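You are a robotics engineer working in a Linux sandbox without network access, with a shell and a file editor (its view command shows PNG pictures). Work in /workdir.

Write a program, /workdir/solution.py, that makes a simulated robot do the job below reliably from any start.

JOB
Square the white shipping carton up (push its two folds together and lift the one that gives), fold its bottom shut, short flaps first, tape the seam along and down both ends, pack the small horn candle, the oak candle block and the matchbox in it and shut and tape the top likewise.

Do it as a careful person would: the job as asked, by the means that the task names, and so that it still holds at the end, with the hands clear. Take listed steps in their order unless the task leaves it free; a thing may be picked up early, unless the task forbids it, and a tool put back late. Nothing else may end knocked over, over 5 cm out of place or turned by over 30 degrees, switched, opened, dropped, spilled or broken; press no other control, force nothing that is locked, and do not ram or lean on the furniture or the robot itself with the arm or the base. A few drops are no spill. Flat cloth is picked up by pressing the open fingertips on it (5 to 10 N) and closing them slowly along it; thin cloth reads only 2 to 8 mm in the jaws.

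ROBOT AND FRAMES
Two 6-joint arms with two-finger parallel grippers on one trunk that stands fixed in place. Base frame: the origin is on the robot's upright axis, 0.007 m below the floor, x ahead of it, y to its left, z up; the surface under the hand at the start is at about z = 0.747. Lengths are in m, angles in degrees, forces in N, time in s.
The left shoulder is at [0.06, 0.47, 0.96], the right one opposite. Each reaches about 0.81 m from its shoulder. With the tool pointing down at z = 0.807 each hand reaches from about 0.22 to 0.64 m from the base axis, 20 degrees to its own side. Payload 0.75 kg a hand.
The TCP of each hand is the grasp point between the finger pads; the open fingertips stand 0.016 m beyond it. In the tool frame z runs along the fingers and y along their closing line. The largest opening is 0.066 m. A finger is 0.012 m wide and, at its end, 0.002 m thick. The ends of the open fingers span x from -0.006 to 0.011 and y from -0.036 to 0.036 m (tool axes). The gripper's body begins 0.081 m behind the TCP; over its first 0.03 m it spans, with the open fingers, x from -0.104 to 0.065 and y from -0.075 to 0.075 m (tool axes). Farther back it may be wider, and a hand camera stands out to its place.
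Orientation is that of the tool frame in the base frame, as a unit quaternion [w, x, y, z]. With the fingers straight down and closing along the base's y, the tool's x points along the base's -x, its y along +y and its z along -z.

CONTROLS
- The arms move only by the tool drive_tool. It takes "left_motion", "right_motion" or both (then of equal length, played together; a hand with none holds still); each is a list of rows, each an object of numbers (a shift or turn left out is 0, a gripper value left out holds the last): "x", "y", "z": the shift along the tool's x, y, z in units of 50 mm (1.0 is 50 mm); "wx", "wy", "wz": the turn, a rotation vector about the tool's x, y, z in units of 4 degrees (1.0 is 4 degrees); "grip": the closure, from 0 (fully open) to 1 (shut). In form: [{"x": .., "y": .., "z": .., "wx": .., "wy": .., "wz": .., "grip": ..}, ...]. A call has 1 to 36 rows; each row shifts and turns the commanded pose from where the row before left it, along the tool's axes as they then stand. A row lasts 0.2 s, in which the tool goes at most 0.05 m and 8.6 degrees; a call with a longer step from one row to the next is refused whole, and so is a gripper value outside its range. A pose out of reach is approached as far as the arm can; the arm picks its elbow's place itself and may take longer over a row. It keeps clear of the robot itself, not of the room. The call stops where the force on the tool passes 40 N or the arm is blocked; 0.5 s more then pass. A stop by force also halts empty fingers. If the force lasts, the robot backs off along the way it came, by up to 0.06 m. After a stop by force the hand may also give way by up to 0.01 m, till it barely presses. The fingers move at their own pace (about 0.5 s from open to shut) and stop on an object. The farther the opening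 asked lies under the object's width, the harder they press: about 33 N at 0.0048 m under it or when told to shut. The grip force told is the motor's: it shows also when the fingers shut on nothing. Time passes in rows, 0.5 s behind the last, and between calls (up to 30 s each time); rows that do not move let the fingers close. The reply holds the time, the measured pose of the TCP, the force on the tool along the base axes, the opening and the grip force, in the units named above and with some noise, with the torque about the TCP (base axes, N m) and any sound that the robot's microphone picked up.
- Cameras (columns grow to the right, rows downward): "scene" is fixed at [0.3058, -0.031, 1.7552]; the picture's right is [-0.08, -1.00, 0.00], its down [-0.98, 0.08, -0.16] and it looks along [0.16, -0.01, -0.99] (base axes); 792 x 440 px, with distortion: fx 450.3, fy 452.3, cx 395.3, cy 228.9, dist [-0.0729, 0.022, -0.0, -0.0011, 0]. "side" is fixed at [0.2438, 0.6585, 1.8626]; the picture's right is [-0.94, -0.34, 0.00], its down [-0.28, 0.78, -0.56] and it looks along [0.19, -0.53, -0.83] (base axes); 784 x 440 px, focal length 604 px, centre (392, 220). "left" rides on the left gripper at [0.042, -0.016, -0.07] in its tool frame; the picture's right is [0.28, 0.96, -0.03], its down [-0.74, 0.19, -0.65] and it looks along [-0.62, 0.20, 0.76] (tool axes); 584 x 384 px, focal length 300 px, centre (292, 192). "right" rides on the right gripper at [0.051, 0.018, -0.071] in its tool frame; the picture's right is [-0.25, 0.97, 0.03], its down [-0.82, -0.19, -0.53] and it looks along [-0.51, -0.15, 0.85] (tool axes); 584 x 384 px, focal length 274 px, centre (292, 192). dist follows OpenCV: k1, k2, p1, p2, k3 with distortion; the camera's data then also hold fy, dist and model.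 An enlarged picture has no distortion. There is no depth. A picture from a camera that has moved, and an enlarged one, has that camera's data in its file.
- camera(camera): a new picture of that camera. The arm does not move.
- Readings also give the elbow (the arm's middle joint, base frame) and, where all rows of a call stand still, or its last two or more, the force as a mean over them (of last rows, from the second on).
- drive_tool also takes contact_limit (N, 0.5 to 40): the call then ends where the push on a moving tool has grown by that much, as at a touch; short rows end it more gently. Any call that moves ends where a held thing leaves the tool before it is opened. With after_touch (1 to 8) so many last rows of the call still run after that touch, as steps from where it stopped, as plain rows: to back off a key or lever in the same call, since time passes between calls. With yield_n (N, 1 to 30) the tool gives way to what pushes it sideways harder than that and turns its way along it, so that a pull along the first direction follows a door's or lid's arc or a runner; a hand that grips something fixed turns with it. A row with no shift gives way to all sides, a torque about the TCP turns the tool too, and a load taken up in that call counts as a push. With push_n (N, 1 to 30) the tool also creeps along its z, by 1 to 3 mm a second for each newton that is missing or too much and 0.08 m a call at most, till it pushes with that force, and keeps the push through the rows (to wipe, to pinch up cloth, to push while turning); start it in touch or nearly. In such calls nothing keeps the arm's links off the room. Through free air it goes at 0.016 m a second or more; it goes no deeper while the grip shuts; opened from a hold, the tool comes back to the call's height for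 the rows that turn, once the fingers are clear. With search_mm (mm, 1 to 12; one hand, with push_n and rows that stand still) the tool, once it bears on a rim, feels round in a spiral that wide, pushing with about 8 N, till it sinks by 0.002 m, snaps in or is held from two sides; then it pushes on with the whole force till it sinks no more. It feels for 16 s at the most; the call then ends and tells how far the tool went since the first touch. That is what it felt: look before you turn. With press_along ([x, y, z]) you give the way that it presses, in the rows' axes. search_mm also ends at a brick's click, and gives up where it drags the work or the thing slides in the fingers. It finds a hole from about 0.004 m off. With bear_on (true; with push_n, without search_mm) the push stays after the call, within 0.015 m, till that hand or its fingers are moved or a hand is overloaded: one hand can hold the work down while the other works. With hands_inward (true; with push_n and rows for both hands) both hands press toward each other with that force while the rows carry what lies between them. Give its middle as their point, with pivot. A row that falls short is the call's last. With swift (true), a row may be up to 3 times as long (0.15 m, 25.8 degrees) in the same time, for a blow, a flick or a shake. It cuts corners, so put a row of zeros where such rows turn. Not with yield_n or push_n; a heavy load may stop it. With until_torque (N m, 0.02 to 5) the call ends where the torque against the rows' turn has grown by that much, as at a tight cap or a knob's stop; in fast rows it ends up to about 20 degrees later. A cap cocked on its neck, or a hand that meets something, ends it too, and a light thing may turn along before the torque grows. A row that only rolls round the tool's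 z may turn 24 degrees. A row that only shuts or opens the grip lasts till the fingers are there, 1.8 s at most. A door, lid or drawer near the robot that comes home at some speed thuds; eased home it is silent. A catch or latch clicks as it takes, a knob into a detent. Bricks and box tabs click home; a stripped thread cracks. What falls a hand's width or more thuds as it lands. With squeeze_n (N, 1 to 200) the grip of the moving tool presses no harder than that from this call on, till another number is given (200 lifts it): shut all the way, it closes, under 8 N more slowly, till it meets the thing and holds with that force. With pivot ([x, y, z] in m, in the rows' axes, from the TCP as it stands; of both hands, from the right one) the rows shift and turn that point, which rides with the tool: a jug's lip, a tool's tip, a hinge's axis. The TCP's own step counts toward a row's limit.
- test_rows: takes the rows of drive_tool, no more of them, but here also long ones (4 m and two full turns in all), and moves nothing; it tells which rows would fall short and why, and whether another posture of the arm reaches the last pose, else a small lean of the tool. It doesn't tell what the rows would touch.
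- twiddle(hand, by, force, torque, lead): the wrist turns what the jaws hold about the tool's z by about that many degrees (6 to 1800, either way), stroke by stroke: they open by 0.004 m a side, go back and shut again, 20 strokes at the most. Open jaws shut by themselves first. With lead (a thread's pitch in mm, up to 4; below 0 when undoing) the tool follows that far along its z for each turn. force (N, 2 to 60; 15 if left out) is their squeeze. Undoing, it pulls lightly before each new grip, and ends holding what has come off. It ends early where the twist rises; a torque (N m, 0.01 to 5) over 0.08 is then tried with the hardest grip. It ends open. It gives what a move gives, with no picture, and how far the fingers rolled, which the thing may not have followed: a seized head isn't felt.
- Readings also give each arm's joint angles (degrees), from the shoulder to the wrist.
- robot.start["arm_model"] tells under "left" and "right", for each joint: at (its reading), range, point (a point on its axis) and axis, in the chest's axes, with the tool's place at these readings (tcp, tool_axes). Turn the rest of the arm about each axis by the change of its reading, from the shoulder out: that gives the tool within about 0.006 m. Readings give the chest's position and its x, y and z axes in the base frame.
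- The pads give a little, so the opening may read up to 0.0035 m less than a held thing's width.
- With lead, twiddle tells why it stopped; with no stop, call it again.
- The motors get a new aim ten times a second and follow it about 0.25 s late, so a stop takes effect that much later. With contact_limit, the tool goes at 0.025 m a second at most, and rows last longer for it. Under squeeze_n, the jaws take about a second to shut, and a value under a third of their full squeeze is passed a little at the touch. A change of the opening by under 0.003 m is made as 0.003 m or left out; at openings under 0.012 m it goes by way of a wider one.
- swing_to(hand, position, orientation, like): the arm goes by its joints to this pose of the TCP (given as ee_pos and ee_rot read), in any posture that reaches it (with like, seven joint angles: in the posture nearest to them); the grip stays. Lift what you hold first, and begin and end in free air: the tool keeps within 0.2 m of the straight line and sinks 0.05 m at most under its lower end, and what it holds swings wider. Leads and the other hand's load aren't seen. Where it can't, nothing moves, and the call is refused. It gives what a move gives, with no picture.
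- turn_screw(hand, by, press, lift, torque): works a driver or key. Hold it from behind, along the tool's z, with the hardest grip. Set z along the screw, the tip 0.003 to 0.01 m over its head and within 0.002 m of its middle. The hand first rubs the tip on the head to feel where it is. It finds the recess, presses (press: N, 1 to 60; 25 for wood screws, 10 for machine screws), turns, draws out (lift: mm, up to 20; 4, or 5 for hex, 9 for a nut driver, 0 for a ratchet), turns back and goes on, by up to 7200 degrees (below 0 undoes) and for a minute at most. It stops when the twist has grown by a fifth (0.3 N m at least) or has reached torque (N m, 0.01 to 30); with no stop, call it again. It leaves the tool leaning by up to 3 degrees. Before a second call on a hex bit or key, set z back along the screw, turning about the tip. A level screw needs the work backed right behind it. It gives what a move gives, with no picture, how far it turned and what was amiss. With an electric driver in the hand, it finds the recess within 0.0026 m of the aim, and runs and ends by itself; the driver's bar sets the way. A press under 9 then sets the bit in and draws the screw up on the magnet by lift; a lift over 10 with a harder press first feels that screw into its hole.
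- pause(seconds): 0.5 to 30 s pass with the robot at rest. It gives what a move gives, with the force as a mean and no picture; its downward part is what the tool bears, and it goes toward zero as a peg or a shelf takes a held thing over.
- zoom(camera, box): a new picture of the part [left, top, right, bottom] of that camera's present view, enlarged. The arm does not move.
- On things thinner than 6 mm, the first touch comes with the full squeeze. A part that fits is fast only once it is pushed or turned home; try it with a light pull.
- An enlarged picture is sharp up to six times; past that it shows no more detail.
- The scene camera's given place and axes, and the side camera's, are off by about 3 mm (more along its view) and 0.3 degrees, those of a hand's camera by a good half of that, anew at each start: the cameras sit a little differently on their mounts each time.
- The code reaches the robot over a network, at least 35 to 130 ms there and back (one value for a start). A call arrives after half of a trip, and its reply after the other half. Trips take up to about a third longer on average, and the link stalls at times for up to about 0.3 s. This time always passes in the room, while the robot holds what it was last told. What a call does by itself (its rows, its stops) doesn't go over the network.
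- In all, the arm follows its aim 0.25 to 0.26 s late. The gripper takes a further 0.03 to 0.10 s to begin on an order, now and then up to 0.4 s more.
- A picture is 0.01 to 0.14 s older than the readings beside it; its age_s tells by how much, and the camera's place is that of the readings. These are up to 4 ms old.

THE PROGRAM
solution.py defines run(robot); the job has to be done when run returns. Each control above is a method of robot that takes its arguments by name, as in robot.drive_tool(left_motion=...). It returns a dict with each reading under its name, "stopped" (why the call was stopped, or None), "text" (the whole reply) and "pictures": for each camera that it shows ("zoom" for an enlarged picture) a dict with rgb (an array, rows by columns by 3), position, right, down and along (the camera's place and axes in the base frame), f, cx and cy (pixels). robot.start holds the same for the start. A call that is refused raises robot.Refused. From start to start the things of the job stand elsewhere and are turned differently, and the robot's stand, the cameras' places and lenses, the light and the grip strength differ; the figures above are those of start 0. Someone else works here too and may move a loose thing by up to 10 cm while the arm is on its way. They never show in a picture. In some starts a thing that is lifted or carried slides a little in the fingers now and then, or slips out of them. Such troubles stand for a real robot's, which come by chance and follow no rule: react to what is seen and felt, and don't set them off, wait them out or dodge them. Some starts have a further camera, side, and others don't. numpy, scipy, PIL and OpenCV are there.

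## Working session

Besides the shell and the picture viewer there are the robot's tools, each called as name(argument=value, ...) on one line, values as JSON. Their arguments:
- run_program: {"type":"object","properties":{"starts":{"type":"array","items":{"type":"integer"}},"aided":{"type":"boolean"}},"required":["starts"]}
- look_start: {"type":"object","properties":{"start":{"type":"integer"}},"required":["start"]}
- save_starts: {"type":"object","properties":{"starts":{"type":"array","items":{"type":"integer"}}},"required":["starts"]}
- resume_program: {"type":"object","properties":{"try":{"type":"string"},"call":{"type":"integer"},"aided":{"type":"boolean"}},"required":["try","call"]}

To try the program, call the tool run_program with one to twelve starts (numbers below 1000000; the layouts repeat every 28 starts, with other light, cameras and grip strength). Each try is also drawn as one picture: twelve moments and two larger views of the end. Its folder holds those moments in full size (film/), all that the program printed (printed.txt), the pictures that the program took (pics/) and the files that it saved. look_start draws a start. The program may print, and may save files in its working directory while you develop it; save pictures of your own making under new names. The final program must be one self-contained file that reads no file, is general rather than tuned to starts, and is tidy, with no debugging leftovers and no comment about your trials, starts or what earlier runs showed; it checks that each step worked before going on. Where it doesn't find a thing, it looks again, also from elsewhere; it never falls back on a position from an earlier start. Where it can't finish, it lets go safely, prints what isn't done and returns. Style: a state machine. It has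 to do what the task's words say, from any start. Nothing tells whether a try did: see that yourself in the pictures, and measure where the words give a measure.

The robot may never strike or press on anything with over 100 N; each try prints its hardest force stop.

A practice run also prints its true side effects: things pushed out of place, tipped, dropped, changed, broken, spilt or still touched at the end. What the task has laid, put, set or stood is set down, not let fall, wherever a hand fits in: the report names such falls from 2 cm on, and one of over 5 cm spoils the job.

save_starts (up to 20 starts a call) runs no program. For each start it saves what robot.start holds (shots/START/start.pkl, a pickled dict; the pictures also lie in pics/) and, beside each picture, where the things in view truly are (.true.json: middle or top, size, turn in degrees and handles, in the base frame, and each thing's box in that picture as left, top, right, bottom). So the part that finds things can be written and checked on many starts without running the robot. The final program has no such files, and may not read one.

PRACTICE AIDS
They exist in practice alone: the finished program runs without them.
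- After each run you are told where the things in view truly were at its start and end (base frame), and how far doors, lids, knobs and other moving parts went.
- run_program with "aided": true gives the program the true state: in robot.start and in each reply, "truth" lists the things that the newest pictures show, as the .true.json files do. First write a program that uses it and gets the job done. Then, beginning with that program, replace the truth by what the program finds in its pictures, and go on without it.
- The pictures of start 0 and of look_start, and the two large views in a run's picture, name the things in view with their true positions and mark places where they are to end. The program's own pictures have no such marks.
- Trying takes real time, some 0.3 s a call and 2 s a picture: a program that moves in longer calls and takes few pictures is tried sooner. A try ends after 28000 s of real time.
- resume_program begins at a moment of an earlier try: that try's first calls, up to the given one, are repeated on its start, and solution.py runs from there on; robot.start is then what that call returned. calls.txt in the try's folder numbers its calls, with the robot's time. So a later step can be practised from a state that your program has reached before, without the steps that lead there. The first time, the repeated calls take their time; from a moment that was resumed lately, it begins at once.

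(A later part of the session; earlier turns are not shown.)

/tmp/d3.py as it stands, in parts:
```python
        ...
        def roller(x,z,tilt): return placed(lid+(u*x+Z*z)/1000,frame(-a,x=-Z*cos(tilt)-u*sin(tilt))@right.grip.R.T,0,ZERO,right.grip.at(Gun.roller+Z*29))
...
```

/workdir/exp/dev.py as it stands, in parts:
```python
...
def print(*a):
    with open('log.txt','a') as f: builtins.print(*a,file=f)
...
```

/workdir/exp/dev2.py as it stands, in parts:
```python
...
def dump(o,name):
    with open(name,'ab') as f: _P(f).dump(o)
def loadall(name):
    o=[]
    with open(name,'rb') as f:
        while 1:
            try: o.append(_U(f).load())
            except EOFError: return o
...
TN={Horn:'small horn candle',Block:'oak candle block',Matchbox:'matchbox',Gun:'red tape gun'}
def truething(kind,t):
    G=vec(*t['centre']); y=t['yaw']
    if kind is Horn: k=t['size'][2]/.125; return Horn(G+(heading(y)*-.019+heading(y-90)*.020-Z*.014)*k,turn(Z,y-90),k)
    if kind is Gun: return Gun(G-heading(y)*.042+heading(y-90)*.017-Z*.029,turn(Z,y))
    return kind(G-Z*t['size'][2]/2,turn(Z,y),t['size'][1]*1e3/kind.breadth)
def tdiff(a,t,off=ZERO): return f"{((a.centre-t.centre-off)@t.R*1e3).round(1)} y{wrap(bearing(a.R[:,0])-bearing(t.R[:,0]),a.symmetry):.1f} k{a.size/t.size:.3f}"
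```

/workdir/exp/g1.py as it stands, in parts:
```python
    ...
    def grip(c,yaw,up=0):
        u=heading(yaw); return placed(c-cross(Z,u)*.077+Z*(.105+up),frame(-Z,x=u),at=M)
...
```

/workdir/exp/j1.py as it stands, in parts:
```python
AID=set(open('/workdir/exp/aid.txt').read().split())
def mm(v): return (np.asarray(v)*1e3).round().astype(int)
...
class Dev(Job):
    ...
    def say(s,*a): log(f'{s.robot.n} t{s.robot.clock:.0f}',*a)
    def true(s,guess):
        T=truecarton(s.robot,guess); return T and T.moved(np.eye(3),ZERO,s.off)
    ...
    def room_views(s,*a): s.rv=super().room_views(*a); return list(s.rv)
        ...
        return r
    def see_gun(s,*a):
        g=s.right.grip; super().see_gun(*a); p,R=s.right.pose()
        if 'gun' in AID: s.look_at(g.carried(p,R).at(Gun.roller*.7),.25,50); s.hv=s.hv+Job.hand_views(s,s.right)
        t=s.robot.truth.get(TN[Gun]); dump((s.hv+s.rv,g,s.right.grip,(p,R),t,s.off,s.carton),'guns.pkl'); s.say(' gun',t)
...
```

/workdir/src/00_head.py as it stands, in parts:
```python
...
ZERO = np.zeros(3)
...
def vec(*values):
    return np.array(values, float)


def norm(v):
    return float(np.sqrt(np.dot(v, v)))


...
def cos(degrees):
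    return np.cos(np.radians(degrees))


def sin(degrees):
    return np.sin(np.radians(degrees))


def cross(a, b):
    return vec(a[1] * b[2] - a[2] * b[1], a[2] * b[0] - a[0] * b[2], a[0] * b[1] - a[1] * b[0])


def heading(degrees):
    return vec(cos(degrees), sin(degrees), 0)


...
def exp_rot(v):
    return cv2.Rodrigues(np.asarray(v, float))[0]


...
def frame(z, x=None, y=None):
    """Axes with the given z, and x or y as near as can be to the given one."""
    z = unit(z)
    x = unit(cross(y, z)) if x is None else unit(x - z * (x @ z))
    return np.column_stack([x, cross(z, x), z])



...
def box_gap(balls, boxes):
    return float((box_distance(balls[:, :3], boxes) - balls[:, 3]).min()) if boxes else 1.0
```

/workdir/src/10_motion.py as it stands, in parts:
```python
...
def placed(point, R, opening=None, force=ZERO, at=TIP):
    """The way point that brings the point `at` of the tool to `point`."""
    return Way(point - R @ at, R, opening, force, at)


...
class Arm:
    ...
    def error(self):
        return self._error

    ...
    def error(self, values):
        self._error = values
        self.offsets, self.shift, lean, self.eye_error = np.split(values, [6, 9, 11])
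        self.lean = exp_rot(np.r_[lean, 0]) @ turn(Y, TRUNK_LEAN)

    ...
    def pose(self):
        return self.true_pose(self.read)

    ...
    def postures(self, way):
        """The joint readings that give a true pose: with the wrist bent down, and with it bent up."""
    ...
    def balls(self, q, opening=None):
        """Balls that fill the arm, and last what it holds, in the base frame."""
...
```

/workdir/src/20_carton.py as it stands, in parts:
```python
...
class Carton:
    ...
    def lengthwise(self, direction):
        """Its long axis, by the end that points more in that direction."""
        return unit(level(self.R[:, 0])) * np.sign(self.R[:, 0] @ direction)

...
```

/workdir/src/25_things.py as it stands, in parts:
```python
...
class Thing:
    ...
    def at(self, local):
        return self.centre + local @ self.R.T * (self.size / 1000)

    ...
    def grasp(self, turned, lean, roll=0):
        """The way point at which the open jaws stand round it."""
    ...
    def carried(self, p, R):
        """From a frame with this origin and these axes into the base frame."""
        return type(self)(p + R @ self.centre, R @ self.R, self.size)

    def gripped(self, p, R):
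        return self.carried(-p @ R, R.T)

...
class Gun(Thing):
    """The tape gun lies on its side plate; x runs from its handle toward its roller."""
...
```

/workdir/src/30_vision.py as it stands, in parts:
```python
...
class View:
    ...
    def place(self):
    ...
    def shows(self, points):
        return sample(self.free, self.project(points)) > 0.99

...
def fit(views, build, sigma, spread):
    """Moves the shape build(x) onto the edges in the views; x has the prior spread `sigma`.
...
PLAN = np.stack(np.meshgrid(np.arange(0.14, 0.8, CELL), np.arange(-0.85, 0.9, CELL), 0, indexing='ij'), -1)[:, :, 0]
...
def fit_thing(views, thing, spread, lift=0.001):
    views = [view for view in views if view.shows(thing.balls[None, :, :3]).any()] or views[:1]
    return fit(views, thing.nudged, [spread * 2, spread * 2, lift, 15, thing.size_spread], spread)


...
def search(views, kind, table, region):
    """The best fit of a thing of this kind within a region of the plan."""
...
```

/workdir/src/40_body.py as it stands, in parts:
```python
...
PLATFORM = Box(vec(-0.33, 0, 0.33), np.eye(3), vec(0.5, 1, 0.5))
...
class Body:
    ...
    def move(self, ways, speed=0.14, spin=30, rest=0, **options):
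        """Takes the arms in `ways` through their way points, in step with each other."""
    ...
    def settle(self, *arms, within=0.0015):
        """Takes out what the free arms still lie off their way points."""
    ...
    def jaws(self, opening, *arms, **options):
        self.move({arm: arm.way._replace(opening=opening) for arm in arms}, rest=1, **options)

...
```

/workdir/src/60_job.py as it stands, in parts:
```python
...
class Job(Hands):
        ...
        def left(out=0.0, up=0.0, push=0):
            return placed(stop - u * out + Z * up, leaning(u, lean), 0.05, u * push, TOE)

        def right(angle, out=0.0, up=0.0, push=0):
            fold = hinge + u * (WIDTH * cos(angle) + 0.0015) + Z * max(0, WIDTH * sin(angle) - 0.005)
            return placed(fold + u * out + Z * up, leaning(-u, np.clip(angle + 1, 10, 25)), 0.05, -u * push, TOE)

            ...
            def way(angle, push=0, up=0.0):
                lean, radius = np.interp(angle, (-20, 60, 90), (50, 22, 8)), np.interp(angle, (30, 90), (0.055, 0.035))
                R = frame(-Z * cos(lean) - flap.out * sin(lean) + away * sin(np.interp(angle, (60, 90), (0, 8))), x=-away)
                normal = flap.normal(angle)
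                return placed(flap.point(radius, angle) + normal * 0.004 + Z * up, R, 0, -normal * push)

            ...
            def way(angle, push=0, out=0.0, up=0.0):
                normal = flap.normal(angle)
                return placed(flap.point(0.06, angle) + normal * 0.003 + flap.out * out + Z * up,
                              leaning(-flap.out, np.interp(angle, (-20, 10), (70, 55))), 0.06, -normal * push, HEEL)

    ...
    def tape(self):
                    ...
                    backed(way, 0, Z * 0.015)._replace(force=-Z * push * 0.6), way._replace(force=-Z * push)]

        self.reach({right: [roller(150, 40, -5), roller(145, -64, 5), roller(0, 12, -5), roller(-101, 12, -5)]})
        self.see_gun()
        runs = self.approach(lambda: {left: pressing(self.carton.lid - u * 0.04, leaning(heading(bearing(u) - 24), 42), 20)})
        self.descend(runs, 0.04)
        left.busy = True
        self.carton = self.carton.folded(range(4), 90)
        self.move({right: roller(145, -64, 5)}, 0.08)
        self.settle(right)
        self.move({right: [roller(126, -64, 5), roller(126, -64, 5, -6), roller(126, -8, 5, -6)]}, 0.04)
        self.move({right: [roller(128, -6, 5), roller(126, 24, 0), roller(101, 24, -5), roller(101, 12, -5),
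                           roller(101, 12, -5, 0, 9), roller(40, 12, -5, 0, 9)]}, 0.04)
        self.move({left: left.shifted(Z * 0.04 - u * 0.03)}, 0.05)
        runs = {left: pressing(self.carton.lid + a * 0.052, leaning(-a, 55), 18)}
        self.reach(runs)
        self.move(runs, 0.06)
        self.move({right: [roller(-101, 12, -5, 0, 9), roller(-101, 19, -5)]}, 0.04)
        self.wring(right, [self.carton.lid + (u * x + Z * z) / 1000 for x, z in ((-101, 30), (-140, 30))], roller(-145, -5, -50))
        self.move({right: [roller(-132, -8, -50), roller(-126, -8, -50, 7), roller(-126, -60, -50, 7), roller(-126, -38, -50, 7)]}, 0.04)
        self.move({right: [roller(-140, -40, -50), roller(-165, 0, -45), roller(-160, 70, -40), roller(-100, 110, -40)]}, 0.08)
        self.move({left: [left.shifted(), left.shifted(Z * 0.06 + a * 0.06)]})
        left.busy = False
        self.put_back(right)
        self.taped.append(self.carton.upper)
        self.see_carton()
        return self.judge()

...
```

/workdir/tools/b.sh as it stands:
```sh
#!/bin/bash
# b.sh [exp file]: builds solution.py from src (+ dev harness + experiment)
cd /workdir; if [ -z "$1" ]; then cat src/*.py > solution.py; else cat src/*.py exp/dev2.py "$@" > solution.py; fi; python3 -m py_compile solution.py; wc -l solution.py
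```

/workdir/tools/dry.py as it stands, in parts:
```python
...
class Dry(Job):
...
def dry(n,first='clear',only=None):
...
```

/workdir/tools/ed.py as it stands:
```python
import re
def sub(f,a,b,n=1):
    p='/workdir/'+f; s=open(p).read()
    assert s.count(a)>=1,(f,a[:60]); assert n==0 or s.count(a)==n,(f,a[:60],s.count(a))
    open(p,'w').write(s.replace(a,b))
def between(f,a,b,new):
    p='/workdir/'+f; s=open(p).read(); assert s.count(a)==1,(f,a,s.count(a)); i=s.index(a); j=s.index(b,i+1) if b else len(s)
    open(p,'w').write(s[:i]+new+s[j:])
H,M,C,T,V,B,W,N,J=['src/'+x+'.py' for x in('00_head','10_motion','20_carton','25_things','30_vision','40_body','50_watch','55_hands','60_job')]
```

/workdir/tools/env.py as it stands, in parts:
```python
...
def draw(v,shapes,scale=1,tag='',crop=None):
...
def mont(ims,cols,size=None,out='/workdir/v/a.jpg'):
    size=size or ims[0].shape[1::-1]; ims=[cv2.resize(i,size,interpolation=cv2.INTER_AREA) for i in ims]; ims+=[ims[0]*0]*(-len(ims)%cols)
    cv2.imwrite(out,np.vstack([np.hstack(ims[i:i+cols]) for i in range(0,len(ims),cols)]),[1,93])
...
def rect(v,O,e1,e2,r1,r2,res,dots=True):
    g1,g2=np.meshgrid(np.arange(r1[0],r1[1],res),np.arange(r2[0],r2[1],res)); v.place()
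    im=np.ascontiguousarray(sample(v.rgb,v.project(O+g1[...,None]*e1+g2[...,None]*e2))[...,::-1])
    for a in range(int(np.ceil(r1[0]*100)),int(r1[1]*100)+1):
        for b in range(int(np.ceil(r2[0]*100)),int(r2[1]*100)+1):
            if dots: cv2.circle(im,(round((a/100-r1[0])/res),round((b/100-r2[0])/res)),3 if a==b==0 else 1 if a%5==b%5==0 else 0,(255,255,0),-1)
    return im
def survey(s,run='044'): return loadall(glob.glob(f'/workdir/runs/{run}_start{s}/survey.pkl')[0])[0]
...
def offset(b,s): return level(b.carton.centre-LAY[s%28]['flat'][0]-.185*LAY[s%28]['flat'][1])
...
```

```bash
cd /workdir
cat > /tmp/e1.py <<'E'
exec(open('/workdir/tools/ed.py').read())
sub(J,'''        self.move({right: [roller(126, -64, 5), roller(126, -64, 5, -6), roller(126, -8, 5, -6)]}, 0.04)
''','''        self.move({right: [roller(126, -64, 5), roller(126, -64, 5, -6)]}, 0.04)
        for z,f in ((-45,6),(-64,6),(-45,8),(-64,8),(-45,10),(-25,10),(-8,10)):
            self.move({right: [right.way._replace(force=-u*f), roller(126, z, 5, -f)]}, 0.04)
''')
sub(J,'''        self.move({right: [roller(-132, -8, -50), roller(-126, -8, -50, 7), roller(-126, -60, -50, 7), roller(-126, -38, -50, 7)]}, 0.04)
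''','''        self.move({right: [roller(-132, -8, -50), roller(-126, -8, -50, 7)]}, 0.04)
        for z in (-25,-45,-60,-38):
            self.move({right: roller(-126, z, -50, 7)}, 0.04)
''')
sub('exp/j1.py','''    def see_gun(s,*a):''','''    def move(s,ways,*a,**k):
        super().move(ways,*a,**k)
        if 'probe' in AID and s.state=='tape' and s.right in ways and s.left.busy and s.right.grip: s.probe()
    def probe(s):
        r=s.right; C=s.carton; u=C.lengthwise(X); F=np.array([u,cross(Z,u),Z]); G=r.grip.carried(*r.pose()); tq=F@r.torque
        v=s.room_views(C.lid,.25); t=s.robot.truth.get(TN[Gun]); T=s.true(C); dump((v,G),'probe.pkl')
        c=(vec(*t['centre'])+s.off-G.centre)@G.R*1e3-(42,-17,29); h=(vec(*t['handles'][0])+s.off-G.centre)@G.R*1e3-(-53,0,29)
        s.say('  probe',mm(F@(G.at(Gun.roller+Z*29)-C.lid)),'T',tq.round(2),'w',r.width,'gun',c.round().astype(int),h.round().astype(int),t['at']==s.robot.n,'lid',T and mm(F@(T.lid-C.lid)))
    def see_gun(s,*a):''')
sub('exp/j1.py','-(42,-17,29)','-(42,17,29)')
E
python3 /tmp/e1.py; echo "carton probe stop_turn_over" > exp/aid.txt; tools/b.sh exp/j1.py; ls runs/048_start115/ | grep state_
```

```text
2179 solution.py
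state_106_align_201.6.pkl
state_106_clear_201.6.pkl
state_106_open_up_201.6.pkl
state_129_stand_up_261.2.pkl
state_155_square_296.3.pkl
state_179_fold_short_332.8.pkl
state_219_fold_long_408.2.pkl
state_260_tape_480.4.pkl
state_310_turn_over_582.9.pkl
state_335_turn_over_615.8.pkl
state_58_clear_84.8.pkl
state_69_clear_121.1.pkl
state_82_clear_148.1.pkl
state_94_clear_172.2.pkl
```

resume_program(try="048_start115", call=260, aided=true)

```text
start 115: the program ran to its end; ended at 602 s after 91 calls; force stops 0; side effects: none; picture: runs/049_start115/film.png
truly, at the start (base frame, m): white shipping carton middle [0.401, -0.091, 0.747], turned -67.0 degrees; small horn candle middle [0.372, 0.076, 0.759], turned 115.0 degrees; white shipping carton inside top [0.36, -0.109, 0.824], turned -67.0 degrees; oak candle block middle [0.522, 0.054, 0.764], turned -68.0 degrees; matchbox middle [0.597, -0.052, 0.757], turned 46.0 degrees; white shipping carton left wall middle [0.388, -0.059, 0.754], turned to 2.0 degrees (shut 90.0, open 0.0); white shipping carton left top flap middle [0.466, -0.026, 0.754], turned to 0.0 degrees (shut 90.0, open 0.0); white shipping carton left bottom flap middle [0.309, -0.092, 0.754], turned to 0.0 degrees (shut 90.0, open 0.0); folded blue t-shirt middle [0.405, 0.274, 0.777], turned -85.0 degrees; white shipping carton front top flap middle [0.483, -0.057, 0.747], turned to 0.0 degrees (shut 90.0, open 0.0); white shipping carton back bottom flap middle [0.377, -0.264, 0.757], turned to 0.0 degrees (shut 90.0, open 0.0); folded blue t-shirt middle [0.414, 0.279, 0.756], turned -88.0 degrees; white shipping carton front bottom flap middle [0.319, -0.126, 0.747], turned to 0.0 degrees (shut 90.0, open 0.0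); white shipping carton back wall middle [0.459, -0.23, 0.757], turned to 178.0 degrees (shut 90.0, open 0.0); white shipping carton back top flap middle [0.541, -0.196, 0.757], turned to 0.0 degrees (shut 90.0, open 0.0); blue t-shirt middle [0.682, 0.283, 0.777], its own corners (two of the hem, then the upper outer ends) [[0.76, 0.293, 0.747], [0.689, 0.28, 0.747], [0.626, 0.378, 0.747], [0.741, 0.21, 0.747]], the middle of its top edge [0.597, 0.3, 0.751], 20% lying open
truly, at the end (base frame, m): white shipping carton middle [0.368, -0.162, 0.872], turned -19.0 degrees; small horn candle middle [0.471, 0.583, 0.759], turned 63.0 degrees; white shipping carton inside top [0.394, -0.09, 0.917], turned -19.0 degrees; oak candle block middle [0.554, 0.64, 0.764], turned -90.0 degrees; matchbox middle [0.624, 0.514, 0.757], turned 0.0 degrees; white shipping carton left bottom flap middle [0.327, -0.068, 0.919], turned to 90.6 degrees (shut 90.0, open 0.0); white shipping carton front bottom flap middle [0.381, -0.126, 0.923], turned to 90.3 degrees (shut 90.0, open 0.0); white shipping carton back bottom flap middle [0.413, -0.056, 0.923], turned to 90.3 degrees (shut 90.0, open 0.0); white shipping carton left wall middle [0.291, -0.054, 0.872], turned to 87.4 degrees (shut 90.0, open 0.0); white shipping carton back wall middle [0.425, -0.02, 0.872], turned to 92.6 degrees (shut 90.0, open 0.0); white shipping carton right bottom flap middle [0.467, -0.114, 0.919], turned to 90.2 degrees (shut 90.0, open 0.0); white shipping carton left top flap middle [0.291, -0.054, 0.787], turned to -0.6 degrees (shut 90.0, open 0.0); white shipping carton right wall middle [0.503, -0.128, 0.872], turned to 87.4 degrees (shut 90.0, open 0.0); white shipping carton back top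 flap middle [0.425, -0.021, 0.783], turned to 1.6 degrees (shut 90.0, open 0.0); white shipping carton front top flap middle [0.368, -0.162, 0.783], turned to 0.0 degrees (shut 90.0, open 0.0); folded blue t-shirt middle [0.405, 0.274, 0.777], turned -85.0 degrees
truly, parts that move: white shipping carton left wall turns from 90 (shut) to 0 (open) degrees: 2 at the start, 2 to 135 on the way, 87.4 at the end; white shipping carton left top flap turns from 90 (shut) to 0 (open) degrees: 0 at the start, -0.6 to 0 on the way, -0.6 at the end; white shipping carton left bottom flap turns from 90 (shut) to 0 (open) degrees: 0 at the start, -5.5 to 149.3 on the way, 90.6 at the end; white shipping carton front top flap turns from 90 (shut) to 0 (open) degrees: 0 at the start, -1.4 to 2.2 on the way, 0 at the end; white shipping carton back bottom flap turns from 90 (shut) to 0 (open) degrees: 0 at the start, -7.8 to 90.3 on the way, 90.3 at the end; white shipping carton front bottom flap turns from 90 (shut) to 0 (open) degrees: 0 at the start, -4.8 to 90.3 on the way, 90.3 at the end; white shipping carton back wall turns from 90 (shut) to 0 (open) degrees: 178 at the start, 45 to 178 on the way, 92.6 at the end; white shipping carton back top flap turns from 90 (shut) to 0 (open) degrees: 0 at the start, 0 to 10 on the way, 1.6 at the end
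```

```bash
cd /workdir && cut -c1-200 runs/049*/log.txt
```

```text
3 t484 tape
14 t508  gun {'name': 'red tape gun', 'centre': [0.576, -0.153, 1.11], 'size': [0.307, 0.125, 0.058], 'yaw': -8.0, 'tilt': 91, 'foot_top_z': [0.951, 1.269], 'handles': [[0.552, -0.146, 1.201]], 'at': 
26 t519   probe [146   0 -65] T [-0.18  0.11  0.04] w 0.0218 gun [0 0 1] [ 2 -1  2] True lid [0 2 0]
29 t521   probe [123   3 -63] T [-0.19 -0.73  0.01] w 0.0221 gun [0 0 0] [ 2 -2  2] True lid [0 1 0]
32 t523   probe [119   2 -46] T [ 0.16 -0.78 -0.06] w 0.0221 gun [0 1 0] [ 2 -3  2] True lid [0 1 0]
35 t524   probe [118   4 -62] T [-0.12 -0.43  0.  ] w 0.0221 gun [0 1 0] [ 2 -3  2] True lid [0 1 0]
  ! 36 heard: rip
38 t526   probe [113   6 -46] T [ 0.25 -0.87 -0.12] w 0.0227 gun [-1  2  0] [ 2 -5  2] True lid [0 1 0]
41 t528   probe [113   8 -63] T [-0.22 -0.59 -0.04] w 0.0227 gun [-1  3  0] [ 3 -5  2] True lid [0 1 0]
44 t530   probe [105   9 -46] T [ 0.23 -0.89 -0.14] w 0.0232 gun [-1  4  1] [ 3 -7  2] True lid [0 1 0]
  ! 45 heard: rip
47 t532   probe [105   9 -26] T [ 0.22 -0.92 -0.08] w 0.0232 gun [-2  4  1] [ 3 -8  2] True lid [0 1 0]
  ! 48 heard: rip
50 t534   probe [105   9 -12] T [ 0.22 -0.84 -0.07] w 0.0232 gun [0 4 1] [ 3 -7  2] True lid [0 1 0]
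  ! 51 heard: rip, rip
53 t540   probe [47 -2 14] T [0.03 0.09 0.13] w 0.0218 gun [2 0 1] [ 4 -1  1] True lid [0 1 0]
  ! 57 heard: rip, rip, rip
59 t553   probe [-99   0  20] T [0.17 0.02 0.02] w 0.0218 gun [2 0 2] [4 0 1] True lid [-2  5  0]
  ! 61 heard: rip
63 t560   probe [-115   -1   -3] T [ 0.01  0.91 -0.28] w 0.0232 gun [ 5 -5  3] [ 5  5 -1] True lid [-2  5  0]
  ! 64 heard: rip
66 t562   probe [-114   -1  -20] T [-0.06  0.79 -0.16] w 0.0232 gun [ 6 -5  3] [6 6 0] True lid [-2  5  0]
  ! 67 heard: rip
69 t563   probe [-113   -1  -40] T [-0.06  0.82 -0.07] w 0.0235 gun [ 6 -6  3] [ 6  6 -1] True lid [-2  5  0]
72 t565   probe [-113   -1  -55] T [-0.04  0.62 -0.2 ] w 0.0235 gun [ 6 -6  2] [ 5  6 -1] True lid [-2  5  0]
75 t566   probe [-112   -2  -36] T [0.21 0.77 0.01] w 0.0235 gun [ 5 -6  2] [6 7 0] True lid [-2  5  0]
  ! 76 heard: snap
78 t571   probe [-98   0 111] T [-0.02  0.16 -0.25] w 0.0235 gun [ 6 -6  3] [5 6 0] True lid [-2  5  0]
91 t602  see [398 -89 873] y-19 th87 [90 90 90 91  0  0  2 -1] 0.42/313 d[-1  1  1] r[0 0 0] c0 f[-9 -7 10 -5]
91 t602 END
```

```bash
cd /workdir
cat > /tmp/v.py <<'E'
exec(open('/workdir/tools/env.py').read())
ims=[]
for s in (115,120):
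    kind,hv,g,f,t,off=[x for x in loadall(f'/workdir/runs/048_start{s}/things.pkl') if x[0] is Gun][0]
    T=truething(Gun,t); print(tdiff(g,T,off),tdiff(f,T,off),[(round(r.support,2),r.count,r.error.round(4)) for r in(fit_thing(hv,g,.006),fit_thing(hv,g,.002))])
    ims.append(draw(hv[0],[g,f]))
j=loadall('/workdir/runs/048_start114/state_221_tape_'+[f for f in os.listdir('/workdir/runs/048_start114') if f.startswith('state_221')][0].split('_')[-1])[0][0]
b,_=survey(2); G=search(b.survey,Gun,b.table,PLAN[...,1]<-.1).shape
v=min([v for v in b.survey if v.shows(G.at(np.array([[[150,-40,0],[100,-40,0.]]]))).all()],key=lambda v:norm(v.place()-G.at(vec(130,-150,250))))
ims.append(rect(v,G.centre+Z*.003,G.R[:,0],-G.R[:,1],(-.02,.23),(-.085,.08),.0004))
mont(ims,3,(520,342))
E
python3 /tmp/v.py
```

```text
[2.3 2.4 0.9] y-0.6 k1.000 [3.4 1.2 0.8] y-0.1 k1.000 [(np.float64(0.76), 23, array([0.0021, 0.0012, 0.0008, 0.2992, 0.001 ])), (np.float64(0.77), 23, array([0.0018, 0.0011, 0.0007, 0.2767, 0.001 ]))]
[7.1 9.  0.3] y0.4 k1.001 [ 4.6 10.9  0.4] y-10.8 k1.001 [(np.float64(0.62), 25, array([0.0021, 0.0019, 0.0009, 0.4478, 0.001 ])), (np.float64(0.32), 22, array([0.0017, 0.0021, 0.0008, 0.7153, 0.001 ]))]
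```

View /workdir/v/a.jpg

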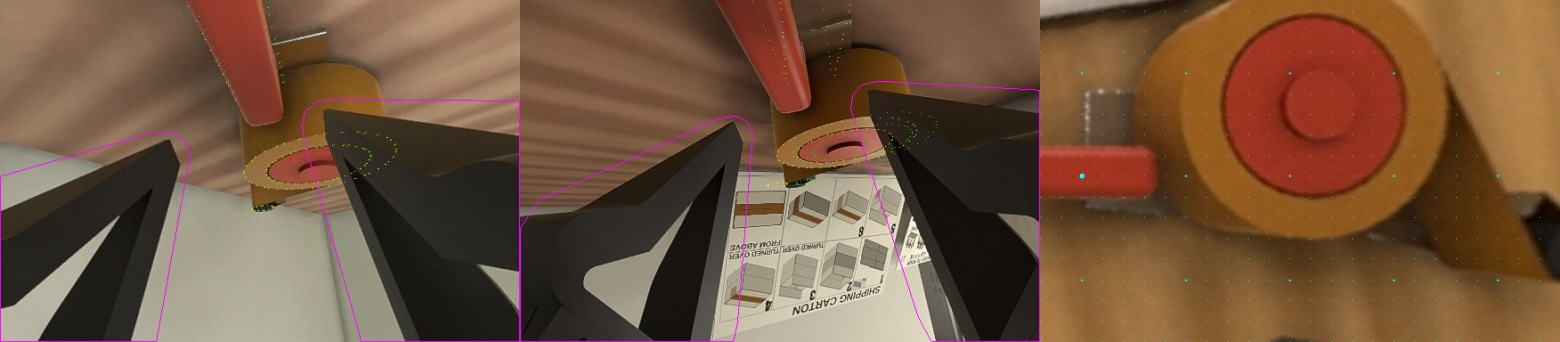

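```bash
cd /workdir && grep -n "find Gun" runs/048*/log.txt; cat > /tmp/e1.py <<'E'
exec(open('/workdir/tools/ed.py').read())
between(J,'''        self.move({right: roller(145, -64, 5)}, 0.08)''','''        self.move({right: [roller(128, -6, 5)''','''        self.move({right: roller(145, -58, -6)}, 0.08)
        self.settle(right)
        for sq in (17,19,21,23,200):
            self.jaws(0,right,squeeze_n=sq)
            self.move({right: [roller(126, -58, -6), roller(126, -58, -6, -9), roller(126, -40, -6, -9)]}, 0.04)
            if 'rip' in self.reply['text']: break
        self.move({right: roller(126, -8, -6, -9)}, 0.04)
        self.jaws(0,right,squeeze_n=200)
''')
sub(J,'[roller(128, -6, 5), roller(126, 24, 0),','[roller(128, -6, -6), roller(126, 24, -6),')
between(J,'''        self.move({right: [roller(-132, -8, -50)''','''        self.move({right: [roller(-140, -40''','''        self.move({right: [roller(-132, -8, -62), roller(-126, -8, -62, 7)]}, 0.04)
        for z in (-25,-45,-58):
            self.move({right: roller(-126, z, -62, 7)}, 0.04)
''')
sub(J,'roller(-140, -40, -50)','roller(-140, -56, -60)')
E
python3 /tmp/e1.py; tools/b.sh exp/j1.py
```

```text
2182 solution.py
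```

resume_program(try="048_start115", call=260, aided=true)

```text
start 115: the program ran to its end; ended at 608 s after 103 calls; force stops 0; side effects: none; picture: runs/050_start115/film.png
truly, at the start (base frame, m): white shipping carton middle [0.401, -0.091, 0.747], turned -67.0 degrees; small horn candle middle [0.372, 0.076, 0.759], turned 115.0 degrees; white shipping carton inside top [0.36, -0.109, 0.824], turned -67.0 degrees; oak candle block middle [0.522, 0.054, 0.764], turned -68.0 degrees; matchbox middle [0.597, -0.052, 0.757], turned 46.0 degrees; white shipping carton left wall middle [0.388, -0.059, 0.754], turned to 2.0 degrees (shut 90.0, open 0.0); white shipping carton left top flap middle [0.466, -0.026, 0.754], turned to 0.0 degrees (shut 90.0, open 0.0); white shipping carton left bottom flap middle [0.309, -0.092, 0.754], turned to 0.0 degrees (shut 90.0, open 0.0); folded blue t-shirt middle [0.405, 0.274, 0.777], turned -85.0 degrees; white shipping carton front top flap middle [0.483, -0.057, 0.747], turned to 0.0 degrees (shut 90.0, open 0.0); white shipping carton back bottom flap middle [0.377, -0.264, 0.757], turned to 0.0 degrees (shut 90.0, open 0.0); folded blue t-shirt middle [0.414, 0.279, 0.756], turned -88.0 degrees; white shipping carton front bottom flap middle [0.319, -0.126, 0.747], turned to 0.0 degrees (shut 90.0, open 0.0); white shipping carton back wall middle [0.459, -0.23, 0.757], turned to 178.0 degrees (shut 90.0, open 0.0); white shipping carton back top flap middle [0.541, -0.196, 0.757], turned to 0.0 degrees (shut 90.0, open 0.0); blue t-shirt middle [0.682, 0.283, 0.777], its own corners (two of the hem, then the upper outer ends) [[0.76, 0.293, 0.747], [0.689, 0.28, 0.747], [0.626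, 0.378, 0.747], [0.741, 0.21, 0.747]], the middle of its top edge [0.597, 0.3, 0.751], 20% lying open
truly, at the end (base frame, m): white shipping carton middle [0.275, -0.089, 0.872], turned -26.0 degrees; small horn candle middle [0.471, 0.583, 0.759], turned 63.0 degrees; white shipping carton inside top [0.308, -0.02, 0.917], turned -26.0 degrees; oak candle block middle [0.554, 0.64, 0.764], turned -90.0 degrees; matchbox middle [0.624, 0.514, 0.757], turned 0.0 degrees; white shipping carton back bottom flap middle [0.333, 0.02, 0.946], turned to 53.3 degrees (shut 90.0, open 0.0); white shipping carton left bottom flap middle [0.244, 0.01, 0.919], turned to 90.6 degrees (shut 90.0, open 0.0); white shipping carton front bottom flap middle [0.285, -0.069, 0.954], turned to 35.6 degrees (shut 90.0, open 0.0); white shipping carton back wall middle [0.347, 0.047, 0.872], turned to 92.0 degrees (shut 90.0, open 0.0); white shipping carton right bottom flap middle [0.378, -0.052, 0.919], turned to 90.3 degrees (shut 90.0, open 0.0); white shipping carton left wall middle [0.21, 0.028, 0.872], turned to 88.0 degrees (shut 90.0, open 0.0); white shipping carton right wall middle [0.411, -0.069, 0.872], turned to 88.0 degrees (shut 90.0, open 0.0); white shipping carton back top flap middle [0.346, 0.046, 0.783], turned to 1.8 degrees (shut 90.0, open 0.0); white shipping carton left top flap middle [0.21, 0.028, 0.787], turned to 0.3 degrees (shut 90.0, open 0.0); white shipping carton front top flap middle [0.275, -0.088, 0.783], turned to 1.3 degrees (shut 90.0, open 0.0); white shipping carton right top flap middle [0.411, -0.069, 0.787], turned to 0.2 degrees (shut 90.0, open 0.0)
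truly, parts that move: white shipping carton left wall turns from 90 (shut) to 0 (open) degrees: 2 at the start, 2 to 88 on the way, 88 at the end; white shipping carton left top flap turns from 90 (shut) to 0 (open) degrees: 0 at the start, -0.6 to 0.3 on the way, 0.3 at the end; white shipping carton left bottom flap turns from 90 (shut) to 0 (open) degrees: 0 at the start, 0 to 90.8 on the way, 90.6 at the end; white shipping carton front top flap turns from 90 (shut) to 0 (open) degrees: 0 at the start, -0.2 to 1.7 on the way, 1.3 at the end; white shipping carton back bottom flap turns from 90 (shut) to 0 (open) degrees: 0 at the start, 0 to 90.4 on the way, 53.3 at the end; white shipping carton front bottom flap turns from 90 (shut) to 0 (open) degrees: 0 at the start, 0 to 90.3 on the way, 35.6 at the end; white shipping carton back wall turns from 90 (shut) to 0 (open) degrees: 178 at the start, 92 to 178 on the way, 92 at the end; white shipping carton back top flap turns from 90 (shut) to 0 (open) degrees: 0 at the start, 0 to 2.9 on the way, 1.8 at the end
```

```bash
cd /workdir && cut -c1-130 runs/050*/log.txt
```

```text
3 t484 tape
6 t489   close Gun [ 517 -509  747] -22 [3.6 1.2 0.8] y-0.1 k1.000
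13 t507  gun {'name': 'red tape gun', 'centre': [0.577, -0.153, 1.113], 'size': [0.307, 0.125, 0.058], 'yaw': -3.0, 'tilt': 91, 'f
23 t516   probe [147  -2 -58] T [-0.14  0.24  0.04] w 0.0218 gun [-2  0  0] [ 0 -1  3] True lid [0 0 0]
26 t517   probe [145   0 -60] T [0.09 0.04 0.01] w 0.0218 gun [-4  1  0] [-2 -1  2] True lid [0 0 0]
29 t518   probe [142   0 -59] T [0.1  0.15 0.01] w 0.0218 gun [-4  0  0] [-2 -1  2] True lid [0 0 0]
32 t520   probe [143   1 -59] T [-0.17  0.23  0.04] w 0.0218 gun [-3  0  0] [-3  0  3] True lid [0 0 0]
35 t522   probe [ 99  12 -43] T [ 0.15 -0.61 -0.04] w 0.0241 gun [-6  5  0] [ 0 -9  1] True lid [0 0 0]
38 t524   probe [ 99  12 -42] T [ 0.17 -0.63 -0.06] w 0.0241 gun [-5  5  0] [ 0 -9  1] True lid [0 0 0]
41 t527   probe [104  10 -40] T [ 0.19 -0.75 -0.11] w 0.0235 gun [-2  4 -1] [ 3 -7  4] True lid [0 0 0]
44 t528   probe [104  10 -40] T [ 0.19 -0.72 -0.14] w 0.0235 gun [-2  4 -1] [ 3 -7  4] True lid [0 0 0]
47 t531   probe [105  10 -42] T [ 0.17 -0.76 -0.11] w 0.0235 gun [ 0  4 -2] [ 5 -7  6] True lid [0 0 0]
50 t532   probe [105  10 -42] T [ 0.15 -0.78 -0.15] w 0.0235 gun [ 0  4 -2] [ 5 -7  6] True lid [0 0 0]
53 t535   probe [107   9 -40] T [ 0.17 -0.88 -0.18] w 0.023 gun [ 2  3 -2] [ 6 -7  7] True lid [0 0 0]
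56 t537   probe [107   9 -40] T [ 0.15 -0.83 -0.14] w 0.023 gun [ 2  3 -2] [ 6 -7  7] True lid [0 0 0]
59 t540   probe [107   8 -42] T [ 0.16 -0.92 -0.19] w 0.0232 gun [ 3  3 -2] [ 8 -6  8] True lid [0 0 0]
62 t541   probe [107   9  -9] T [ 0.17 -0.91 -0.18] w 0.0232 gun [ 2  4 -2] [ 7 -7  8] True lid [0 0 0]
65 t543   probe [107   9  -8] T [ 0.17 -0.95 -0.2 ] w 0.0232 gun [ 3  4 -2] [ 7 -7  8] True lid [0 0 0]
  ! 66 heard: rip
68 t549   probe [ 78 -19  -5] T [ 0.04 -1.23  0.12] w 0.0263 gun [ 2 12 -3] [ 11 -10   6] True lid [0 0 0]
74 t562   probe [-62  -5  20] T [ 0.6  -1.55  0.26] w 0.0272 gun [ 6 15  1] [ 15 -10   7] True lid [-107   41    0]
  ! 75 heard: snap
78 t570   probe [-107    6    6] T [0.26 0.01 0.29] w 0.0221 gun [16  4 -6] [22 -4 18] True lid [-106   41    0]
81 t572   probe [-103    9    1] T [ 0.16 -1.   -0.05] w 0.0224 gun [16  4 -6] [23 -6 19] True lid [-106   41    0]
84 t573   probe [-103   16   -9] T [ 0.52 -1.58  0.64] w 0.0232 gun [15  7 -6] [23 -5 18] True lid [-106   41    0]
87 t575   probe [-104   19  -15] T [ 0.43 -1.67  0.86] w 0.0241 gun [14 10 -7] [23 -5 18] True lid [-107   41    0]
90 t579   probe [-103    4  113] T [-0.11  0.3  -0.22] w 0.0221 gun [16  7 -5] [23 -3 19] True lid [-106   41    0]
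103 t608  see [312 -19 873] y-26 th88 [36 90 53 91  1  0  2  0] 0.08/260 d[ 96 -44  -1] r[2 1 8] c-2 f[57  0 20 -2]
103 t608 END
```

```bash
cd /workdir
cat > /tmp/d3.py <<'E'
__name__='x'; exec(open('/workdir/tools/dry.py').read())
j=Dry(9); left,right=j.arms; g=Gun(ZERO,np.eye(3)); right.grip=g.gripped(*g.grasp(0,38)[:2])
for x,y,yaw in((.4,-.07,-38),(.43,-.07,-44)):
    for h in(.179,.105):
        u,a=heading(yaw),heading(yaw+90); lid=vec(x,y,.735+h); print(x,y,yaw,h)
        def roller(x,z,tilt): return placed(lid+(u*x+Z*z)/1000,frame(-a,x=-Z*cos(tilt)-u*sin(tilt))@right.grip.R.T,0,ZERO,right.grip.at(Gun.roller+Z*29))
        for p in((145,-55,48),(126,-5,48),(126,24,20),(100,12,-11),(40,12,-11),(-30,12,-11),(-101,12,-11),(-126,-5,-72),(-126,-48,-72),(-126,-48,-64)):
            P=right.postures(roller(*p)); print('  ',p,*[np.degrees(q[2:]).round().astype(int) for q in P],P and round(1e3*box_gap(right.balls(P[0],.02)[7:],[PLATFORM])))
E
python3 /tmp/d3.py
```

```text
0.4 -0.07 -38 0.179
   (145, -55, 48) [ 56  68  74 136] [  56 -112  -74  -44] 282
   (126, -5, 48) [ 58  67  74 140] [  58 -113  -74  -40] 299
   (126, 24, 20) [ 69  48  59 138] [  69 -132  -59  -42] 326
   (100, 12, -11) [ 90   8  33 155] 297
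   (40, 12, -11) []
   (-30, 12, -11) [  93  -20   34 -169] [ 93 160 -34  11] 205
   (-101, 12, -11) [  90  -32   40 -153] [ 90 148 -40  27] 158
   (-126, -5, -72) [  66  -83   80 -147] [ 66  97 -80  33] 105
   (-126, -48, -72) [  68  -84   79 -142] [ 68  96 -79  38] 62
   (-126, -48, -64) [  72  -80   75 -139] [ 72 100 -75  41] 87
0.4 -0.07 -38 0.105
   (145, -55, 48) [ 58  71  71 127] [  58 -109  -71  -53] 264
   (126, -5, 48) [ 63  71  70 130] [  63 -109  -70  -50] 286
   (126, 24, 20) [ 80  56  51 125] [  80 -124  -51  -55] 309
   (100, 12, -11) [101  14  20 149] [ 101 -166  -20  -31] 270
   (40, 12, -11) []
   (-30, 12, -11) [ 103  -31   22 -156] [103 149 -22  24] 177
   (-101, 12, -11) [ 100  -44   29 -139] [100 136 -29  41] 123
   (-126, -5, -72) [  68  -84   78 -138] [ 68  96 -78  42] 31
   (-126, -48, -72) [  68  -85   78 -134] [ 68  95 -78  46] -12
   (-126, -48, -64) [  74  -82   73 -129] [ 74  98 -73  51] 19
0.43 -0.07 -44 0.179
   (145, -55, 48) [ 60  70  69 135] [  60 -110  -69  -45] 289
   (126, -5, 48) [ 62  68  70 140] [  62 -112  -70  -40] 305
   (126, 24, 20) [ 70  47  56 141] [  70 -133  -56  -39] 345
   (100, 12, -11) [ 87   1  33 165] 318
   (40, 12, -11) [ 88 168 -34   1] 278
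   (-30, 12, -11) [  87  -25   37 -163] [ 87 155 -37  17] 232
   (-101, 12, -11) [  82  -34   43 -150] [ 82 146 -43  30] 188
   (-126, -5, -72) [  48  -81   82 -156] [ 48  99 -82  24] 105
   (-126, -48, -72) [  50  -82   81 -150] [ 50  98 -81  30] 62
   (-126, -48, -64) [  56  -78   77 -146] [ 56 102 -77  34] 93
0.43 -0.07 -44 0.105
   (145, -55, 48) [ 63  73  66 126] [  63 -107  -66  -54] 271
   (126, -5, 48) [ 67  72  66 129] [  67 -108  -66  -51] 292
   (126, 24, 20) [ 81  55  47 129] [  81 -125  -47  -51] 329
   (100, 12, -11) [ 98   1  20 165] 280
   (40, 12, -11) [ 99 161 -21   9] 248
   (-30, 12, -11) [  98  -36   26 -150] [ 98 144 -26  30] 209
   (-101, 12, -11) [  93  -45   33 -137] [ 93 135 -33  43] 159
   (-126, -5, -72) [  51  -82   80 -147] [ 51  98 -80  33] 31
   (-126, -48, -72) [  50  -83   80 -143] [ 50  97 -80  37] -12
   (-126, -48, -64) [  58  -80   75 -137] [ 58 100 -75  43] 19
```

```bash
cd /workdir && sed -n 1,27p src/25_things.py; cat > /tmp/v.py <<'E'
exec(open('/workdir/tools/env.py').read())
def slid(G,x): return Gun(G.centre+G.R@x[:3],G.R@exp_rot(np.radians(x[3:])))
for s in (114,115):
    views,g0,g,(p,R),t,off,C=loadall(f'/workdir/runs/048_start{s}/guns.pkl')[0]; G=g.carried(p,R); views=[v for v in views if getattr(v.carrier,'name','')!='right']
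    for V_ in (views[:1],views):
      o=[]
      for x in ([0]*6,[.008,0,0,0,0,0],[0,0,.008,0,0,0],[0,0,0,0,5,0],[-.005,0,0,0,-5,0],[0,0,0,0,0,5]):
        S=slid(G,vec(*x)); f=fit(V_,lambda x:slid(S,x),[.008,.001,.006,1,4,3],.012)
        o.append(f"{((f.shape.at(Gun.roller+Z*29)-G.at(Gun.roller+Z*29))@G.R*1e3).round().astype(int)}{f.support:.2f}")
      print(s,len(V_),f.count,*o)
E
python3 /tmp/v.py
```

```text
# ---------------------------------------------------------------- the loose things

PLAIN, DARK, RED, PALE, BROWN = ZERO, vec(-1, 0.3, 0), vec(0, 1, -0.2), vec(0.7, -0.7, 0), vec(-0.5, 1, -0.4)


def ring(centre, radius, count):
    """Strokes anticlockwise round a level circle."""
    angles = np.linspace(0, 360, 5 * count, endpoint=False).reshape(count, 5, 1)
    return centre + radius * (X * cos(angles) + Y * sin(angles))


def rectangle(half_x, half_y, height, counts):
    return strokes_round([(half_x * x, half_y * y, height) for x, y in ((-1, -1), (1, -1), (1, 1), (-1, 1))], counts * 2)


def flanks(spine, eye, count):
    """Strokes along both sides of a round body as the eye sees it; the spine's rows are (x, y, z, radius)."""
    curve = CubicSpline(np.linspace(0, 1, len(spine)), spine)
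    steps = np.linspace(0.02, 0.98, 5 * count)
    points, radii = curve(steps)[:, :3], curve(steps)[:, 3:]
    side = np.cross(curve(steps, 1)[:, :3], eye - points)
    side *= radii / np.linalg.norm(side, axis=1)[:, None]
    return np.vstack([points + side, (points - side)[::-1]]).reshape(-1, 5, 3)


114 1 37 [ 1 -1  3]0.42 [11 -1 -1]0.32 [ 1 -2  3]0.42 [-1 -2 -4]0.30 [-5  0  2]0.37 [-3 13  1]0.29
114 3 83 [ 1 -2  3]0.60 [ 1 -2  3]0.60 [ 1 -2  3]0.60 [ 1 -2  3]0.60 [ 1 -2  3]0.60 [ 1 -2  3]0.60
115 1 36 [-1  2  1]0.41 [4 3 1]0.38 [0 3 1]0.40 [ 6 -4 -9]0.31 [0 3 1]0.40 [3 7 4]0.41
115 3 72 [ 0 -1 -1]0.44 [ 0 -2 -1]0.45 [ 0 -1 -1]0.45 [ 0 -2 -1]0.44 [ 0  0 -1]0.46 [0 2 0]0.47
```

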